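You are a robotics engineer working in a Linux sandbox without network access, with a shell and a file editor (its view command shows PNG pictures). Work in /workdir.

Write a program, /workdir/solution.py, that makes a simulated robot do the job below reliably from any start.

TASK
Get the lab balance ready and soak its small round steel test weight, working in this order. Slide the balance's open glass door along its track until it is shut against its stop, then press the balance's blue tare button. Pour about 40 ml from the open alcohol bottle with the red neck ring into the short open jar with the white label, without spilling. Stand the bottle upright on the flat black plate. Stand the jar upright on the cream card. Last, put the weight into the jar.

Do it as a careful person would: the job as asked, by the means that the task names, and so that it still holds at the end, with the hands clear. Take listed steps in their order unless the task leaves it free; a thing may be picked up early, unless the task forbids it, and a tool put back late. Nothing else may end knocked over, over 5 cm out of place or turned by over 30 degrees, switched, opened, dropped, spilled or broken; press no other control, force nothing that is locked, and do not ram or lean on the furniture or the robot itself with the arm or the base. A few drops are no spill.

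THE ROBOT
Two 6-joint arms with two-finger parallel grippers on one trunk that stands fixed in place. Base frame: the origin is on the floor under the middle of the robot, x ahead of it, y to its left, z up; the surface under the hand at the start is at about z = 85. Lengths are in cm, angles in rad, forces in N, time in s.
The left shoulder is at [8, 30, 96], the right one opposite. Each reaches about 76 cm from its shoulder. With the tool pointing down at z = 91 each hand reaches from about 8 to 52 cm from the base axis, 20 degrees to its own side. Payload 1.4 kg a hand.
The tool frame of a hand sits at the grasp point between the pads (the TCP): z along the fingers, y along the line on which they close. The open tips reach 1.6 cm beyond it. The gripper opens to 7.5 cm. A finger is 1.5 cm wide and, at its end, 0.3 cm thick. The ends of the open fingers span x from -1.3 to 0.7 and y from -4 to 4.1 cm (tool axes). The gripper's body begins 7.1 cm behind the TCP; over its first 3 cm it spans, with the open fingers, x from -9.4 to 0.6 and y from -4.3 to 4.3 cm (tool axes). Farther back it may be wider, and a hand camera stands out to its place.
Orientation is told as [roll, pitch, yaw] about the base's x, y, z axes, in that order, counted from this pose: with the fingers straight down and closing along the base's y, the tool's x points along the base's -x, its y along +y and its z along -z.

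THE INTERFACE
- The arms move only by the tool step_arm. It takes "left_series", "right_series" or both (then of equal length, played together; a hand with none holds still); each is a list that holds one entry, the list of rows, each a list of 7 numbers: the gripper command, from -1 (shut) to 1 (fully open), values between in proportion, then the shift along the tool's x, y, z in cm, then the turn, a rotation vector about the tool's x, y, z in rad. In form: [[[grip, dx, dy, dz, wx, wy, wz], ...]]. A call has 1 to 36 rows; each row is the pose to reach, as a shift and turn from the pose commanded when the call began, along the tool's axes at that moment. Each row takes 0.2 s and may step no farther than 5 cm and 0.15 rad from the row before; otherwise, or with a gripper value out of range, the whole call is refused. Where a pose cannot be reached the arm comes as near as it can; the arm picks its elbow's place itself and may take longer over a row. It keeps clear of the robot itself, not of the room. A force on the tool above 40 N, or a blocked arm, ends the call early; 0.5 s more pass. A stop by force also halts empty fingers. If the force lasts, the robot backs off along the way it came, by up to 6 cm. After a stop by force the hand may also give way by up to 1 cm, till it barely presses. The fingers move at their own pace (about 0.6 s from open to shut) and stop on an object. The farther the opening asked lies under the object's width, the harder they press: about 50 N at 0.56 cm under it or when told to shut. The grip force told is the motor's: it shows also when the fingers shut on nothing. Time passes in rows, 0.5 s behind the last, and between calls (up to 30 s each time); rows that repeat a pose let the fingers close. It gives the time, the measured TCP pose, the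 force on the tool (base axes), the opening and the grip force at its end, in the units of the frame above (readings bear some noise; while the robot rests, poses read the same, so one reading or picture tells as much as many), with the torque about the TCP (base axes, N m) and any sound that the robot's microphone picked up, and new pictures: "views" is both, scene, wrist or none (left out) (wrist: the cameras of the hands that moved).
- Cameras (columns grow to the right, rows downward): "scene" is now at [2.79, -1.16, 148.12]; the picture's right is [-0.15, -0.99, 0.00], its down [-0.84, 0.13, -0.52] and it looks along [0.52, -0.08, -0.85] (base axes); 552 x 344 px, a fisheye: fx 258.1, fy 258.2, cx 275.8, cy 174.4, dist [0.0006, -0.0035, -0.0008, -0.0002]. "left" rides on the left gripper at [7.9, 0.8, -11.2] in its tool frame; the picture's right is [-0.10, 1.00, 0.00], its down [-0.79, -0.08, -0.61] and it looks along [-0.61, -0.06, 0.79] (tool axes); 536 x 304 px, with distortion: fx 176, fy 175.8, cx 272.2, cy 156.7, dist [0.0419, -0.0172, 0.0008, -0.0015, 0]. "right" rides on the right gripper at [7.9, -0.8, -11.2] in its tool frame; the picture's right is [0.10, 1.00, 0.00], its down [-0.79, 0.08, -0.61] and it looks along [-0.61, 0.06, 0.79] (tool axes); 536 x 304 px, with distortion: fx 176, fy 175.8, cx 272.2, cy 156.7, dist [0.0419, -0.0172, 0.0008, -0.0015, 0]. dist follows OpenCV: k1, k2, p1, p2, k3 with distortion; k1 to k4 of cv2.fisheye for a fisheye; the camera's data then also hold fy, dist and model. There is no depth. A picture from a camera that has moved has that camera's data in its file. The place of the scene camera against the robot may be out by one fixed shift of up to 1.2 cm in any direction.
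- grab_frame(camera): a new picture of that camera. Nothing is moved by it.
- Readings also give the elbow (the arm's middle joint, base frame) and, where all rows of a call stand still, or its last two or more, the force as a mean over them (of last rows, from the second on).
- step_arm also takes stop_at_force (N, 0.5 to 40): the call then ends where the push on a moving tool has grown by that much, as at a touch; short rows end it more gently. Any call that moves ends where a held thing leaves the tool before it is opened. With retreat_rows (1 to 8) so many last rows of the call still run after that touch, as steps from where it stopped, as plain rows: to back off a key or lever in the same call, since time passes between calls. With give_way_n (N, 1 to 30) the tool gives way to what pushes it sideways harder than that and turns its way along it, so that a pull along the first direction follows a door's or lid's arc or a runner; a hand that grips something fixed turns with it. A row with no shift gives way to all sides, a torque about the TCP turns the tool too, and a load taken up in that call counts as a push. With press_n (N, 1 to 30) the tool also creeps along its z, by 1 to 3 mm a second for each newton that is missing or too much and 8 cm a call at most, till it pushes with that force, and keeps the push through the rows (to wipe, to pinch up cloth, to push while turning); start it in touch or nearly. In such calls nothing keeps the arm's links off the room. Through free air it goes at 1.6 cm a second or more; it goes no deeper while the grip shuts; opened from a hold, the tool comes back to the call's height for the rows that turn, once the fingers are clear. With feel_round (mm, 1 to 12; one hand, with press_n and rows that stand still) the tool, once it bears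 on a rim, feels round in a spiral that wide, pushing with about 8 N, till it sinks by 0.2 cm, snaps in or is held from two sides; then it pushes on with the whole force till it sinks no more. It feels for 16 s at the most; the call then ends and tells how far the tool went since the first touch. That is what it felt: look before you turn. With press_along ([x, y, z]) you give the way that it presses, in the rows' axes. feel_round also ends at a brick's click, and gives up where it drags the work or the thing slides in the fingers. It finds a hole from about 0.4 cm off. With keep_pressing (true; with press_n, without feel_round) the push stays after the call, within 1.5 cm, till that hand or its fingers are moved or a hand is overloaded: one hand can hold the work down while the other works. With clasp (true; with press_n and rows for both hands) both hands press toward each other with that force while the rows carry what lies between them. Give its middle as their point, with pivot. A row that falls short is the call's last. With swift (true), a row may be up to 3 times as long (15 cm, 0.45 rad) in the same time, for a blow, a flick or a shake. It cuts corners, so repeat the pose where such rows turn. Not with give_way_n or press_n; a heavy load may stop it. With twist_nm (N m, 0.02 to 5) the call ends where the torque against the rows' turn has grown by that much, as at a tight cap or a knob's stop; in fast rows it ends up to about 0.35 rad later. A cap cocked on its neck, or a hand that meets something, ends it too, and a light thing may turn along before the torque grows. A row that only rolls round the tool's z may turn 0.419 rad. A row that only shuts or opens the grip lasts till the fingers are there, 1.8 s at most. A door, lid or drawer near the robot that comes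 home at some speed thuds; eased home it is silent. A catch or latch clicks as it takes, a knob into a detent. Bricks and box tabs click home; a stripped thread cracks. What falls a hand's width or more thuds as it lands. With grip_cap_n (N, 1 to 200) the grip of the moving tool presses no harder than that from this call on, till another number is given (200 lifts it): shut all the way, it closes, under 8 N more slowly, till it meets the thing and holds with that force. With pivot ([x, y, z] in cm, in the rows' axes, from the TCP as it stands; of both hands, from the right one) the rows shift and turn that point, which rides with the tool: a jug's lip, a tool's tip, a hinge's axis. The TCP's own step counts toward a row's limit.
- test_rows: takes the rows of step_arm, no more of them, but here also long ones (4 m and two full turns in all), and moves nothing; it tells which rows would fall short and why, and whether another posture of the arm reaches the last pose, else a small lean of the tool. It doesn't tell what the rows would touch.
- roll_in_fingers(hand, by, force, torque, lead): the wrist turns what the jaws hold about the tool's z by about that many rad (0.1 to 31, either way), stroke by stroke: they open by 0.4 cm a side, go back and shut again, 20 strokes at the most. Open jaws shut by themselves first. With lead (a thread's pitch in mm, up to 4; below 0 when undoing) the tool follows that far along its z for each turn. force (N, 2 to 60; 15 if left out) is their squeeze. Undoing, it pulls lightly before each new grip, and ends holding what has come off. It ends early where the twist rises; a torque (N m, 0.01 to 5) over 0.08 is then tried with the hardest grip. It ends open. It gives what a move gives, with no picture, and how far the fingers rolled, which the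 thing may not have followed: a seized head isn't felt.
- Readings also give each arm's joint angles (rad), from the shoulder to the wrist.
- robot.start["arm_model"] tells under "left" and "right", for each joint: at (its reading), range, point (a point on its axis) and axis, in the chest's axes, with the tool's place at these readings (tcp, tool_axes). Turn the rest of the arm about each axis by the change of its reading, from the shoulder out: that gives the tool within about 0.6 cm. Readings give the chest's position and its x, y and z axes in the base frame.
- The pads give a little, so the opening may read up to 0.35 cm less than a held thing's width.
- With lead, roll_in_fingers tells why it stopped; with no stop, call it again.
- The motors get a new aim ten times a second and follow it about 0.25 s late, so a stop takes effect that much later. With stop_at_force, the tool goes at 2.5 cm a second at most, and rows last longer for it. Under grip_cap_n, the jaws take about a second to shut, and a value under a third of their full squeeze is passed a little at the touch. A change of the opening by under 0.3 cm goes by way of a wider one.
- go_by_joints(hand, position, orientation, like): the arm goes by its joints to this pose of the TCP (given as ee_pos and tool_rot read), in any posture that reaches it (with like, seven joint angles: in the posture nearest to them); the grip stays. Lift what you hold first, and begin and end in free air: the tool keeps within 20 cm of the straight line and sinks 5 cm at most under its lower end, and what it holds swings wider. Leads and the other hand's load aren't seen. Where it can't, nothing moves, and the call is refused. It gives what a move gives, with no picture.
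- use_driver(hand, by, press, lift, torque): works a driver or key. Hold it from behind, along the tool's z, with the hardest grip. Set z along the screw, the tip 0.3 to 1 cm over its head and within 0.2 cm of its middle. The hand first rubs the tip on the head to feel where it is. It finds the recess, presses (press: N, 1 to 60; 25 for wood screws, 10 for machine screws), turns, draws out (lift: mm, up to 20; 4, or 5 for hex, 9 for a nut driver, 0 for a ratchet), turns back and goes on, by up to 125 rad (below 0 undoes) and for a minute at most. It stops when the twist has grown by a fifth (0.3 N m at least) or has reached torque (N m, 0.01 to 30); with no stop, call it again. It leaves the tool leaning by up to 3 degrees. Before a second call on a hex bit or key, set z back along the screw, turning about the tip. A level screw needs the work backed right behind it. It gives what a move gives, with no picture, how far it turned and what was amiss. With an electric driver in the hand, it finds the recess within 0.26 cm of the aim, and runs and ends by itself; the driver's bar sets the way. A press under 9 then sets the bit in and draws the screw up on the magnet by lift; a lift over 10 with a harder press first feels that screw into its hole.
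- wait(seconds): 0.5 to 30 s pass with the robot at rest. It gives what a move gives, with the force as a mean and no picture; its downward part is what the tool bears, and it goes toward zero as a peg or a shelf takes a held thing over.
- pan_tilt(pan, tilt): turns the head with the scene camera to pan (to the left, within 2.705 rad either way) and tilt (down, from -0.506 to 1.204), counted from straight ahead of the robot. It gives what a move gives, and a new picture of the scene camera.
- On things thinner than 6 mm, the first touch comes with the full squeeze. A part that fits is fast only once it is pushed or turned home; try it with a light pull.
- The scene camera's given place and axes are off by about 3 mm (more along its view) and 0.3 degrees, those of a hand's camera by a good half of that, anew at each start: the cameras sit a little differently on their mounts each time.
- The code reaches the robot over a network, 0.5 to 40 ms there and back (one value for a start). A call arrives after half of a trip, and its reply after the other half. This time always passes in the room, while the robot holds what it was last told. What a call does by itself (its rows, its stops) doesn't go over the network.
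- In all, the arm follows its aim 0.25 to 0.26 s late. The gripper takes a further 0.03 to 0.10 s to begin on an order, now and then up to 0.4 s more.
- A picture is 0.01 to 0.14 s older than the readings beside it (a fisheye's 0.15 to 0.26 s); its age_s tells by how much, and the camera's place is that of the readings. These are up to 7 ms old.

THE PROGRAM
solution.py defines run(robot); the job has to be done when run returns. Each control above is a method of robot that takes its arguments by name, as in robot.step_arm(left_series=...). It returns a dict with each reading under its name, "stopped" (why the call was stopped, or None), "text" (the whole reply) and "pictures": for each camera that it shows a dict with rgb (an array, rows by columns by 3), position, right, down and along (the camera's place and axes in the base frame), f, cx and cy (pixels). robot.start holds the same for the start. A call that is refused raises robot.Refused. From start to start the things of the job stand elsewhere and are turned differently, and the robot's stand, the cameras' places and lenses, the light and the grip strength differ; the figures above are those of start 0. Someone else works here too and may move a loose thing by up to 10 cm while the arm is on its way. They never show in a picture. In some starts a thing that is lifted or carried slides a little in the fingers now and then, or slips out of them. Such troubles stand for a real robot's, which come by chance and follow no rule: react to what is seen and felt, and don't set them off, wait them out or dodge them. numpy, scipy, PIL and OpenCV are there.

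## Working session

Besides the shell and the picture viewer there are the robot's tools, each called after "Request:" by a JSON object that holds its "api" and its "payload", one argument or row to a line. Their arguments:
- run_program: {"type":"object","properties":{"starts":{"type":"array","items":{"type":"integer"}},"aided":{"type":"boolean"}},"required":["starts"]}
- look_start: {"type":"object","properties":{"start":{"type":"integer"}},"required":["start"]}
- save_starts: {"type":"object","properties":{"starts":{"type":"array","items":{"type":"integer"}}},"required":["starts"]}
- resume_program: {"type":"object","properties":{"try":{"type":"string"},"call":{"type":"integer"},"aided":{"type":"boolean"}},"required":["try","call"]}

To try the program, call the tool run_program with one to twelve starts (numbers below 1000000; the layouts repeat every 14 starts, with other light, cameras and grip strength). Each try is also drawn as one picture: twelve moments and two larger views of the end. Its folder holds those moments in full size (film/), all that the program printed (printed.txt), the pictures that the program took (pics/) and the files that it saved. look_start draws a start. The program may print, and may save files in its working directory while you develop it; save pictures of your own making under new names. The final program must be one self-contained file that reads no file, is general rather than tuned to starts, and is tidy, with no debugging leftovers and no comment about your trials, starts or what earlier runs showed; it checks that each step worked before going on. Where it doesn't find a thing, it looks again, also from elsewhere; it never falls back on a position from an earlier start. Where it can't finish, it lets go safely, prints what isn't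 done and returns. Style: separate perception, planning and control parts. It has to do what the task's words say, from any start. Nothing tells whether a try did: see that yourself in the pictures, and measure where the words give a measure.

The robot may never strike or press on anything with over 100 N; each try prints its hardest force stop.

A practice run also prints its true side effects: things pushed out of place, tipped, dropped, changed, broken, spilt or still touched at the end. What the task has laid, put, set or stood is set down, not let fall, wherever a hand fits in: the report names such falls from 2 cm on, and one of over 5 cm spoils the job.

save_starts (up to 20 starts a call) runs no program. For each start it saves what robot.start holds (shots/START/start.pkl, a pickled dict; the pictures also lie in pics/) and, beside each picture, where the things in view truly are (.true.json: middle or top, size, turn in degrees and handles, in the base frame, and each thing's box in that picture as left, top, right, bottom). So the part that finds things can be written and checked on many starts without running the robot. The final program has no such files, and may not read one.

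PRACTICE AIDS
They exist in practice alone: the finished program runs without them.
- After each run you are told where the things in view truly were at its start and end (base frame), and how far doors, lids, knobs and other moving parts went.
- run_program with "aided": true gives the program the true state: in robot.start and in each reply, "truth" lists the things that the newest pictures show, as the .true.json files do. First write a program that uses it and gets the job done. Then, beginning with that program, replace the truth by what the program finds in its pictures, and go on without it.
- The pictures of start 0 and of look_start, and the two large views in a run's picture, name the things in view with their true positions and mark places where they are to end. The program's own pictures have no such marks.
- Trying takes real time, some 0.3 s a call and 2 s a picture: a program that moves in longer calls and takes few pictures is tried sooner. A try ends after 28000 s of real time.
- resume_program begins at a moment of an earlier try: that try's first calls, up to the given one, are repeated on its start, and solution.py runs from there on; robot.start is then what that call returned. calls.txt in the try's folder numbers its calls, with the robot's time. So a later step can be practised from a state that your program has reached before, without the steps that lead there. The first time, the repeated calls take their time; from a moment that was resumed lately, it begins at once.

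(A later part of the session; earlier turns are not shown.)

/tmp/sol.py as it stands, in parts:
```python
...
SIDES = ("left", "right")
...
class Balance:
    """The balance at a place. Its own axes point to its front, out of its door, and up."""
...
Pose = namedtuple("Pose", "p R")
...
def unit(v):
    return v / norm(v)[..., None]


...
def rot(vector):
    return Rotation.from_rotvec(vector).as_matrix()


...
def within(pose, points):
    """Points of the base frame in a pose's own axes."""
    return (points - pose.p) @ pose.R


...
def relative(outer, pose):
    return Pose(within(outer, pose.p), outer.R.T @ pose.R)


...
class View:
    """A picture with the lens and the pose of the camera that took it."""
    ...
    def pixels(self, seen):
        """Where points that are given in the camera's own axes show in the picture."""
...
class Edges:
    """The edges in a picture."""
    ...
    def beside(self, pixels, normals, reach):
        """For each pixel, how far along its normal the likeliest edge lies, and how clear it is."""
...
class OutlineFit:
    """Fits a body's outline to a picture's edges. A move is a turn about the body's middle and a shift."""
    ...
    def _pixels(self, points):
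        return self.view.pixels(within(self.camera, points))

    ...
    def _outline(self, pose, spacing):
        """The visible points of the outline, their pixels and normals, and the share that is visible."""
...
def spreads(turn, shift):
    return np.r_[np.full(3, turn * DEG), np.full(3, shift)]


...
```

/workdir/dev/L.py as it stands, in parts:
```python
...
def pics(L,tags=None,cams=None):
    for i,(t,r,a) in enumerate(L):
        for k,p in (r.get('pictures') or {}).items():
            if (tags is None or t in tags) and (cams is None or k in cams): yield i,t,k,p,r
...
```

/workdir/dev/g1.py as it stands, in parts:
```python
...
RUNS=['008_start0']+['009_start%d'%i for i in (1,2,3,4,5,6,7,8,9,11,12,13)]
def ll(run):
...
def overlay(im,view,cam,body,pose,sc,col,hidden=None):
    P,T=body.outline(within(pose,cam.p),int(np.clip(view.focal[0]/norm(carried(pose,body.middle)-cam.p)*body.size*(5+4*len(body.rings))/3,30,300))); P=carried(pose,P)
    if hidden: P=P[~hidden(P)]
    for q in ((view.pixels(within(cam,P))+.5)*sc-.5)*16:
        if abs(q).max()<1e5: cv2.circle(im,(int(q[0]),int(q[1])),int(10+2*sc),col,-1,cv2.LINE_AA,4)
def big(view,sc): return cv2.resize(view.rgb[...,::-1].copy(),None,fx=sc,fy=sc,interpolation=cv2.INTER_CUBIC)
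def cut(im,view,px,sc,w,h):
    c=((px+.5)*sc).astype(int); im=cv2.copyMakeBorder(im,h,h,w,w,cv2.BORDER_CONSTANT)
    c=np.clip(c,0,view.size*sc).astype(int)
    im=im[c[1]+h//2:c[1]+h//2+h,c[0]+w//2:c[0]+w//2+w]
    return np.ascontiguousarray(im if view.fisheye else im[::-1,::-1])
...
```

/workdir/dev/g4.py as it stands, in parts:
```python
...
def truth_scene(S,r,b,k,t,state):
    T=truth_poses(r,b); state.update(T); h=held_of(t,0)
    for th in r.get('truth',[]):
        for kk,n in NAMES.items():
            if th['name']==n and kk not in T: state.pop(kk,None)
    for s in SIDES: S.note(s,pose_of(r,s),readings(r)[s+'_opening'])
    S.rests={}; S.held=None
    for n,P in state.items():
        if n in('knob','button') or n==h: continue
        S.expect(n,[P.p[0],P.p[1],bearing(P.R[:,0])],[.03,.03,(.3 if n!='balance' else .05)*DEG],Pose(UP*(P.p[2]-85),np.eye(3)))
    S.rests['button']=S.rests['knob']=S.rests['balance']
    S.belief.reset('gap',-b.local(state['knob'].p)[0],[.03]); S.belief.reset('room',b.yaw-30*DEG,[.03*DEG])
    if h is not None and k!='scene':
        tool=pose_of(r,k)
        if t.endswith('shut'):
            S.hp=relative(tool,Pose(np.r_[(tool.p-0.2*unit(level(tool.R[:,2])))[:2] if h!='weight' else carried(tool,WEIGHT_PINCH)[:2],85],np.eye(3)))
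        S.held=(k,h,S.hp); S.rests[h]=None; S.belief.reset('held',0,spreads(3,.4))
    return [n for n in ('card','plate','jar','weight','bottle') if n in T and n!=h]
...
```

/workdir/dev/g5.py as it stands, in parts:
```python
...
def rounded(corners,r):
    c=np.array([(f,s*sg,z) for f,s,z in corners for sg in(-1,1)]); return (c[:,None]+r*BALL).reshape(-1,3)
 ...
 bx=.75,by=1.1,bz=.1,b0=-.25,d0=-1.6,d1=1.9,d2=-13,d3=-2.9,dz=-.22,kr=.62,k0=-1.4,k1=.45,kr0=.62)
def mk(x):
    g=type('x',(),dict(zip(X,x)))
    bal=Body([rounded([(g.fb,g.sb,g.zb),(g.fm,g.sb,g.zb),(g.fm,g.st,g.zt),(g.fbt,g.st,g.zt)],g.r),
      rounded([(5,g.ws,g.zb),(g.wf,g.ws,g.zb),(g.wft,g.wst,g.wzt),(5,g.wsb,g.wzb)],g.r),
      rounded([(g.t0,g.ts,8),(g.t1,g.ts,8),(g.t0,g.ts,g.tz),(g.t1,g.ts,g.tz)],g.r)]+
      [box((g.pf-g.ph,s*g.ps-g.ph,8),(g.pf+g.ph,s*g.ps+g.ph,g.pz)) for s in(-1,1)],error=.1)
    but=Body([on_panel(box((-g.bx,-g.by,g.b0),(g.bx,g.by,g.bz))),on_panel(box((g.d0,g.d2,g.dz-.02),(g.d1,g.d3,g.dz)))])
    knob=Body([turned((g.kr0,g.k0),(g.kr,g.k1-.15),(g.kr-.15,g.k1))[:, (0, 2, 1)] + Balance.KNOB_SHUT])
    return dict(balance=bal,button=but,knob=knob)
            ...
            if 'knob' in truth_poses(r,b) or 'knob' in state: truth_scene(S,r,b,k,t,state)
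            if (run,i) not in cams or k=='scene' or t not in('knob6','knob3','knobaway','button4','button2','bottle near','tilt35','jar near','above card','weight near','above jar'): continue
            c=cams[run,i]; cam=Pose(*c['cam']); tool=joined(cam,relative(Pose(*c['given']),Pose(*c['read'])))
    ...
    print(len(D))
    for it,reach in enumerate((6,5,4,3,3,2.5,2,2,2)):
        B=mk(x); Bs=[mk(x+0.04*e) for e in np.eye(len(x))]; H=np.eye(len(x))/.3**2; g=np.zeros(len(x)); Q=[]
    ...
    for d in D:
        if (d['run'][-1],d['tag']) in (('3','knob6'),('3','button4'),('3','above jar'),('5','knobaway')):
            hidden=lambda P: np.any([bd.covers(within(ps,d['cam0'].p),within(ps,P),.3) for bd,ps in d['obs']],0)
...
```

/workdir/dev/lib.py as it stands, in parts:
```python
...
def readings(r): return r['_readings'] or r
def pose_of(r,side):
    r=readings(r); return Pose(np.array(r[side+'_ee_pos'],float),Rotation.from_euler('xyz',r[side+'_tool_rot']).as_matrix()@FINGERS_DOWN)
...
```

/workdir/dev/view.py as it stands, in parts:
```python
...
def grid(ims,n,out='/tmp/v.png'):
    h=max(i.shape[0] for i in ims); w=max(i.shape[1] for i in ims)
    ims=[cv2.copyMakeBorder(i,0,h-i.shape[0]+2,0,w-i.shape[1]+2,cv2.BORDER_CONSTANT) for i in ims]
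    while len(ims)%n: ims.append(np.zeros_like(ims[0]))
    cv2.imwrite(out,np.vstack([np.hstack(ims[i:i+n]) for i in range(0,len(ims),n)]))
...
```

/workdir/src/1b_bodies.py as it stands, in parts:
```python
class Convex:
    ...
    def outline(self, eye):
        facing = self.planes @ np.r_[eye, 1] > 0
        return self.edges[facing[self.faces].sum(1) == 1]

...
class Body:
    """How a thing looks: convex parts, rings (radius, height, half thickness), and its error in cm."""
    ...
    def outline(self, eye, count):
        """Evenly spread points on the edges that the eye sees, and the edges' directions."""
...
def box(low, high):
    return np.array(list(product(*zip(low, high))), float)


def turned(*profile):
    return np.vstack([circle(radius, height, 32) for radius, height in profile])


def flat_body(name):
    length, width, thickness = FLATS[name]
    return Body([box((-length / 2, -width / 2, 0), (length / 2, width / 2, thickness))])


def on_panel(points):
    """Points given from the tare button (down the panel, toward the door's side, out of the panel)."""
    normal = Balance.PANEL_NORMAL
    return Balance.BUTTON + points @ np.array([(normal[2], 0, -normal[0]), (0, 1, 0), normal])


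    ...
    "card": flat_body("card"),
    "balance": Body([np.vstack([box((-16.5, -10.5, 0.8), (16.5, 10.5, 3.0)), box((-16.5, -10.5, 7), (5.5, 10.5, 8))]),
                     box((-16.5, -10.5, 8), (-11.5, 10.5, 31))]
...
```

View /tmp/v.png

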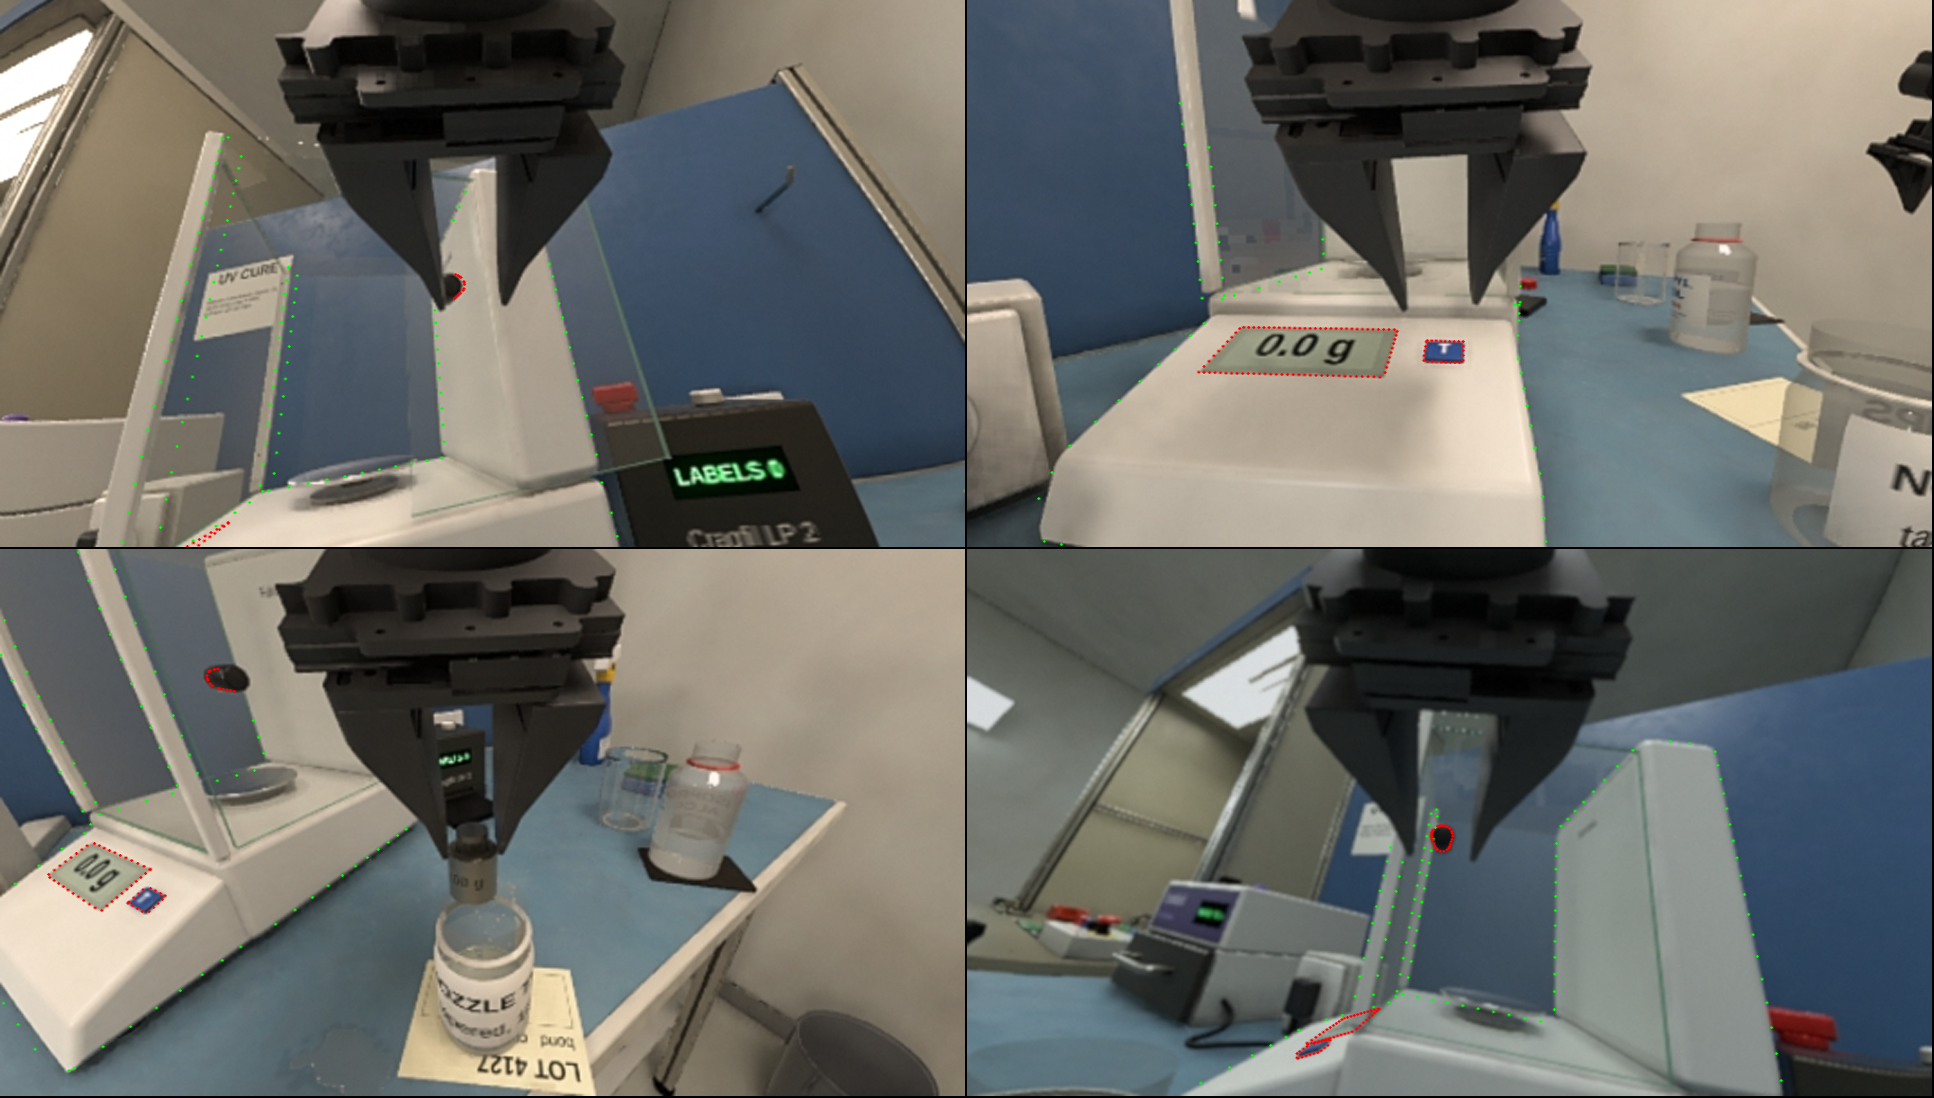

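```bash
cd /workdir/dev; python3 - <<'E'
s=open('g5.py').read()
s=s.replace("def mk(x):","X.update({'r': 0.6, 'fb': -15.97, 'sb': 9.8, 'zb': 1.39, 'fm': 6.2, 'st': 9.95, 'zt': 7.3, 'fbt': -15.8, 'wf': 15.9, 'ws': 9.5, 'wft': 14.68, 'wzt': 3.13, 'wst': 9.49, 'wzb': 7.11, 'wsb': 9.49, 't0': -15.79, 't1': -11.68, 'ts': 9.87, 'tz': 30.32, 'pf': 6.4, 'ps': 10.14, 'ph': 0.43, 'pz': 30.96, 'bx': 0.67, 'by': 1.05, 'bz': -0.06, 'b0': -0.31, 'd0': -1.77, 'd1': 1.83, 'd2': -13.09, 'd3': -3.0, 'dz': -0.25, 'kr': 0.68, 'k0': -1.0, 'k1': 1.1, 'kr0': 0.62})\ndef mk(x):")
s=s.replace("(6,5,4,3,3,2.5,2,2,2)","(8,6,5,4,4,3,3,2.5,2,2)").replace("('5','knobaway')","('5','knobaway'),('6','above card'),('4','knob3')")
open('g5.py','w').write(s)
E
timeout 575 python3 g5.py
```

```text
123
{'balance': 0.485, 'button': 0.685, 'knob': 0.388}
{'balance': 0.6, 'button': 0.724, 'knob': 0.568}
{'balance': 0.641, 'button': 0.761, 'knob': 0.619}
{'balance': 0.674, 'button': 0.779, 'knob': 0.634}
{'balance': 0.687, 'button': 0.782, 'knob': 0.642}
{'balance': 0.689, 'button': 0.787, 'knob': 0.641}
{'balance': 0.687, 'button': 0.787, 'knob': 0.634}
{'balance': 0.686, 'button': 0.782, 'knob': 0.627}
{'balance': 0.685, 'button': 0.784, 'knob': 0.625}
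{'balance': 0.684, 'button': 0.778, 'knob': 0.624}
{'r': 0.64, 'fb': -16.01, 'sb': 9.64, 'zb': 1.37, 'fm': 6.0, 'st': 9.98, 'zt': 7.29, 'fbt': -15.83, 'wf': 16.3, 'ws': 9.38, 'wft': 14.76, 'wzt': 3.13, 'wst': 9.53, 'wzb': 7.2, 'wsb': 9.5, 't0': -15.86, 't1': -11.65, 'ts': 9.89, 'tz': 30.37, 'pf': 6.06, 'ps': 10.19, 'ph': 0.43, 'pz': 31.08, 'bx': 0.67, 'by': 1.06, 'bz': -0.05, 'b0': -0.31, 'd0': -1.76, 'd1': 1.84, 'd2': -13.13, 'd3': -3.02, 'dz': -0.24, 'kr': 0.67, 'k0': -1.43, 'k1': 0.51, 'kr0': 0.55}
```

View /tmp/v.png

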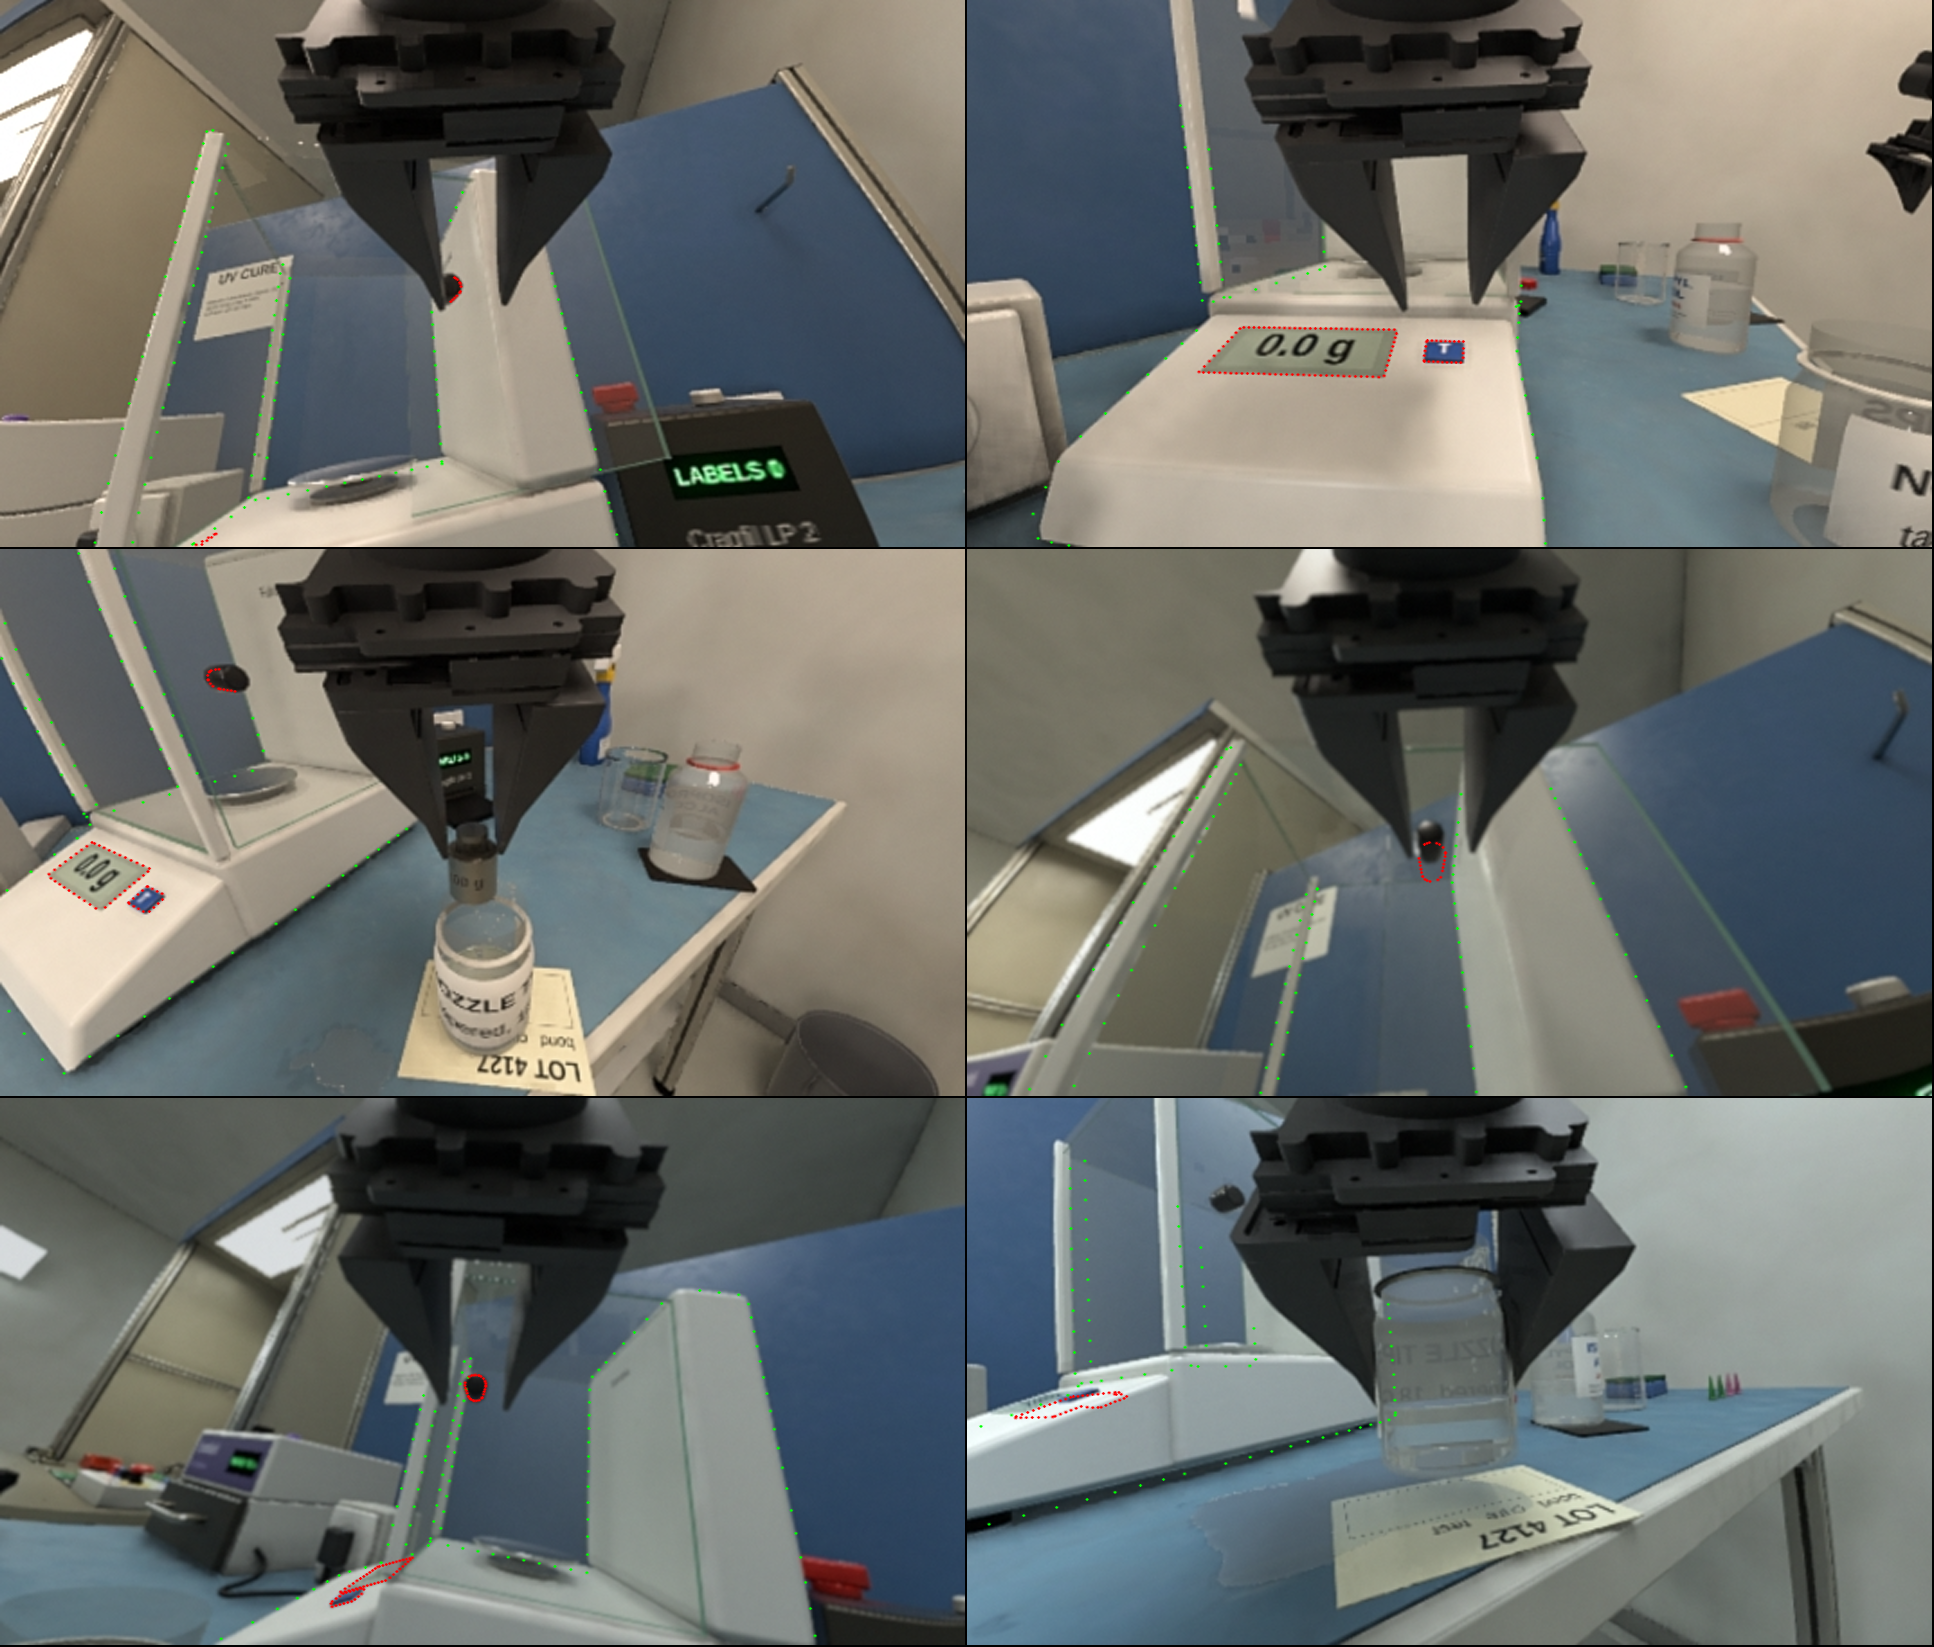

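```bash
cd /workdir; python3 - <<'E'
s=open('/workdir/src/1b_bodies.py').read()
a=s.index('    "balance": Body(')
s=s[:a]+'''    "balance": Body([rounded((-16, 9.65, 1.4), (6, 9.65, 1.4), (6, 10, 7.3), (-15.8, 10, 7.3)),
                     rounded((5, 9.4, 1.4), (16.2, 9.4, 1.4), (14.75, 9.5, 3.1), (5, 9.5, 7.2)),
                     rounded((-15.85, 9.9, 8), (-11.65, 9.9, 8), (-11.65, 9.9, 30.4), (-15.85, 9.9, 30.4)),
                     box((5.6, 9.75, 8), (6.5, 10.6, 31)), box((5.6, -10.6, 8), (6.5, -9.75, 31))], error=0.15),
    "button": Body([on_panel(box((-0.67, -1.06, -0.3), (0.67, 1.06, -0.05))),
                    on_panel(box((-1.76, -13.1, -0.26), (1.84, -3.0, -0.24)))]),
    "knob": Body([turned((0.55, -1.43), (0.67, 0.35), (0.52, 0.5))[:, (0, 2, 1)] + Balance.KNOB_SHUT]),
}
'''
s=s.replace('''def flat_body(''','''def rounded(*corners):
    """Points of a block with rounded edges, from the middles of the corners on its +y side."""
    ball = 0.64 * unit(np.array([way for way in product((-1, 0, 1), repeat=3) if any(way)], float))
    return np.vstack([ball + (x, side * y, z) for (x, y, z), side in product(corners, (-1, 1))])


def flat_body(''')
open('/workdir/src/1b_bodies.py','w').write(s)
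E
cd dev; cat > g6.py <<'E'
from g4 import *
from scipy.spatial import cKDTree
X=dict(zt=1.6,bt=-.6,tt=.2,bb=-3.4,tb=.95,pad=0.0,padb=0.0)
def mk(x,op):
    g=type('x',(),dict(zip(X,x)))
    return Body([[(xx,s*(op/2+y),z) for z,b,t,p in((g.zt,g.bt,g.tt,g.pad),(-1.5,g.bb,g.tb,g.padb)) for xx,y in((.65,p),(.65,t),(b,p),(b,p+.1))] for s in(-1,1)])
x=np.array(list(X.values())); D=[]
for run in RUNS:
    L=ll(run)
    for i,t,k,p,r in pics(L,['start','knob6','button4','bottle near','jar near','weight near','knobaway'],SIDES):
        v=View(p); D.append(dict(v=v,cam0=relative(pose_of(r,k),v.pose),op=readings(r)[k+'_opening'],move=np.zeros(6),id=(run,k,t)))
    del L
I=Pose(np.zeros(3),np.eye(3)); hidden=lambda P:P[:,2]<-1.3; Pi=np.diag(1/spreads(.17,.17)**2)
for it,reach in enumerate((5,4,3,2.5,2,2)):
    H=np.eye(len(x))/.3**2; g=np.zeros(len(x)); Q=[]
    for d in D:
        E=Edges(d['v']); B=mk(x,d['op'])
        for inner in range(3):
            d['cam']=Pose(d['cam0'].p+d['move'][3:],rot(d['move'][:3])@d['cam0'].R)
            f=OutlineFit(E,d['cam'],B,I,hidden); P,px,nn,_=f._outline(I,1.5)
            off,st=E.beside(px,nn,reach); w=st/(1+(off/reach*2.5)**2)**2
            G=np.stack([((f._pixels(P+0.01*a)-px)*nn).sum(1)/.01 for a in np.eye(3)],-1); G=-np.c_[np.cross(P-d['cam'].p,G),G]
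            A=G.T@(G*w[:,None])+Pi; a=G.T@(w*off)-Pi@d['move']
            if inner<2: d['move']=d['move']+np.linalg.solve(A,a); continue
            def along(bb):
                q=f._pixels(bb.outline(d['cam'].p,2500)[0]); j=cKDTree(q).query(px)[1]; return ((q[j]-px)*nn).sum(1)
            z=along(B); J=np.stack([np.clip((along(mk(x+.03*e,d['op']))-z)/.03,-25,25) for e in np.eye(len(x))],-1)
            Bm=G.T@(J*w[:,None]); H+=J.T@(J*w[:,None])-Bm.T@np.linalg.solve(A,Bm); g+=J.T@(w*off)-Bm.T@np.linalg.solve(A,a)
            Q.append(np.mean(np.minimum(st*3,1)*np.exp(-(off/1.2)**2)))
    x=x+np.linalg.solve(H,g); print(np.mean(Q).round(3),np.round(x,3))
M=np.array([d['move'][3:] for d in D]); print(M.mean(0),M.std(0))
for d,q in list(zip(D,Q))[:24]: print(d['id'],round(d['op'],2),d['move'][3:],round(q,2))
ims=[]
for d in D[:12]:
    im=big(d['v'],4); overlay(im,d['v'],d['cam'],mk(x,d['op']),I,4,(0,255,0),hidden); ims.append(cut(im,d['v'],d['v'].pixels(within(d['cam'],np.zeros(3))),4,640,240))
grid(ims,3)
E
python3 g6.py
```

```text
0.746 [ 1.53 -0.63  0.22 -3.06  0.82  0.02  0.07]
0.898 [ 1.53 -0.62  0.24 -3.06  0.8   0.02  0.07]
0.902 [ 1.53 -0.61  0.24 -3.06  0.8   0.02  0.07]
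0.902 [ 1.52 -0.61  0.24 -3.07  0.8   0.02  0.07]
0.901 [ 1.52 -0.6   0.24 -3.07  0.79  0.01  0.07]
0.9 [ 1.51 -0.6   0.24 -3.07  0.79  0.01  0.07]
[0.05 0.04 0.  ] [0.15 0.11 0.11]
('008_start0', 'right', 'start') 7.52 [ 0.13  0.1  -0.18] 0.96
('008_start0', 'left', 'start') 7.49 [ 0.05 -0.04 -0.  ] 0.92
('008_start0', 'right', 'knob6') 2.54 [-0.07  0.11  0.09] 0.84
('008_start0', 'right', 'knobaway') 2.56 [-0.07  0.13  0.07] 0.83
('008_start0', 'left', 'button4') 3.01 [-0.05 -0.11  0.07] 0.96
('008_start0', 'left', 'bottle near') 7.49 [-0.07 -0.08  0.06] 0.98
('008_start0', 'left', 'jar near') 7.49 [-0.   -0.1  -0.05] 0.75
('008_start0', 'left', 'weight near') 4.94 [-0.01 -0.06  0.06] 0.96
('009_start1', 'right', 'start') 7.5 [-0.24  0.15 -0.01] 0.99
('009_start1', 'left', 'start') 7.49 [ 0.32  0.14 -0.16] 0.95
('009_start1', 'right', 'knob6') 2.66 [-0.26  0.17 -0.02] 0.88
('009_start1', 'right', 'knobaway') 2.62 [-0.28  0.18  0.01] 0.76
('009_start1', 'left', 'button4') 3.04 [ 0.25  0.12 -0.03] 0.93
('009_start1', 'right', 'bottle near') 7.51 [-0.28  0.12 -0.02] 0.97
('009_start1', 'right', 'jar near') 7.49 [-0.24  0.16 -0.07] 0.87
('009_start1', 'left', 'weight near') 5.05 [ 0.31  0.13 -0.11] 0.95
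('009_start2', 'right', 'start') 7.49 [0.18 0.04 0.1 ] 0.97
('009_start2', 'left', 'start') 7.52 [ 0.35  0.04 -0.32] 0.86
('009_start2', 'right', 'knob6') 2.65 [0.15 0.04 0.05] 0.88
('009_start2', 'right', 'knobaway') 2.6 [0.07 0.04 0.07] 0.86
('009_start2', 'left', 'button4') 3.07 [ 0.18  0.01 -0.07] 0.96
('009_start2', 'right', 'bottle near') 7.53 [0.17 0.02 0.  ] 0.95
('009_start2', 'left', 'jar near') 7.5 [ 0.31 -0.   -0.24] 0.81
('009_start2', 'left', 'weight near') 5.03 [ 0.33  0.06 -0.21] 0.84
```

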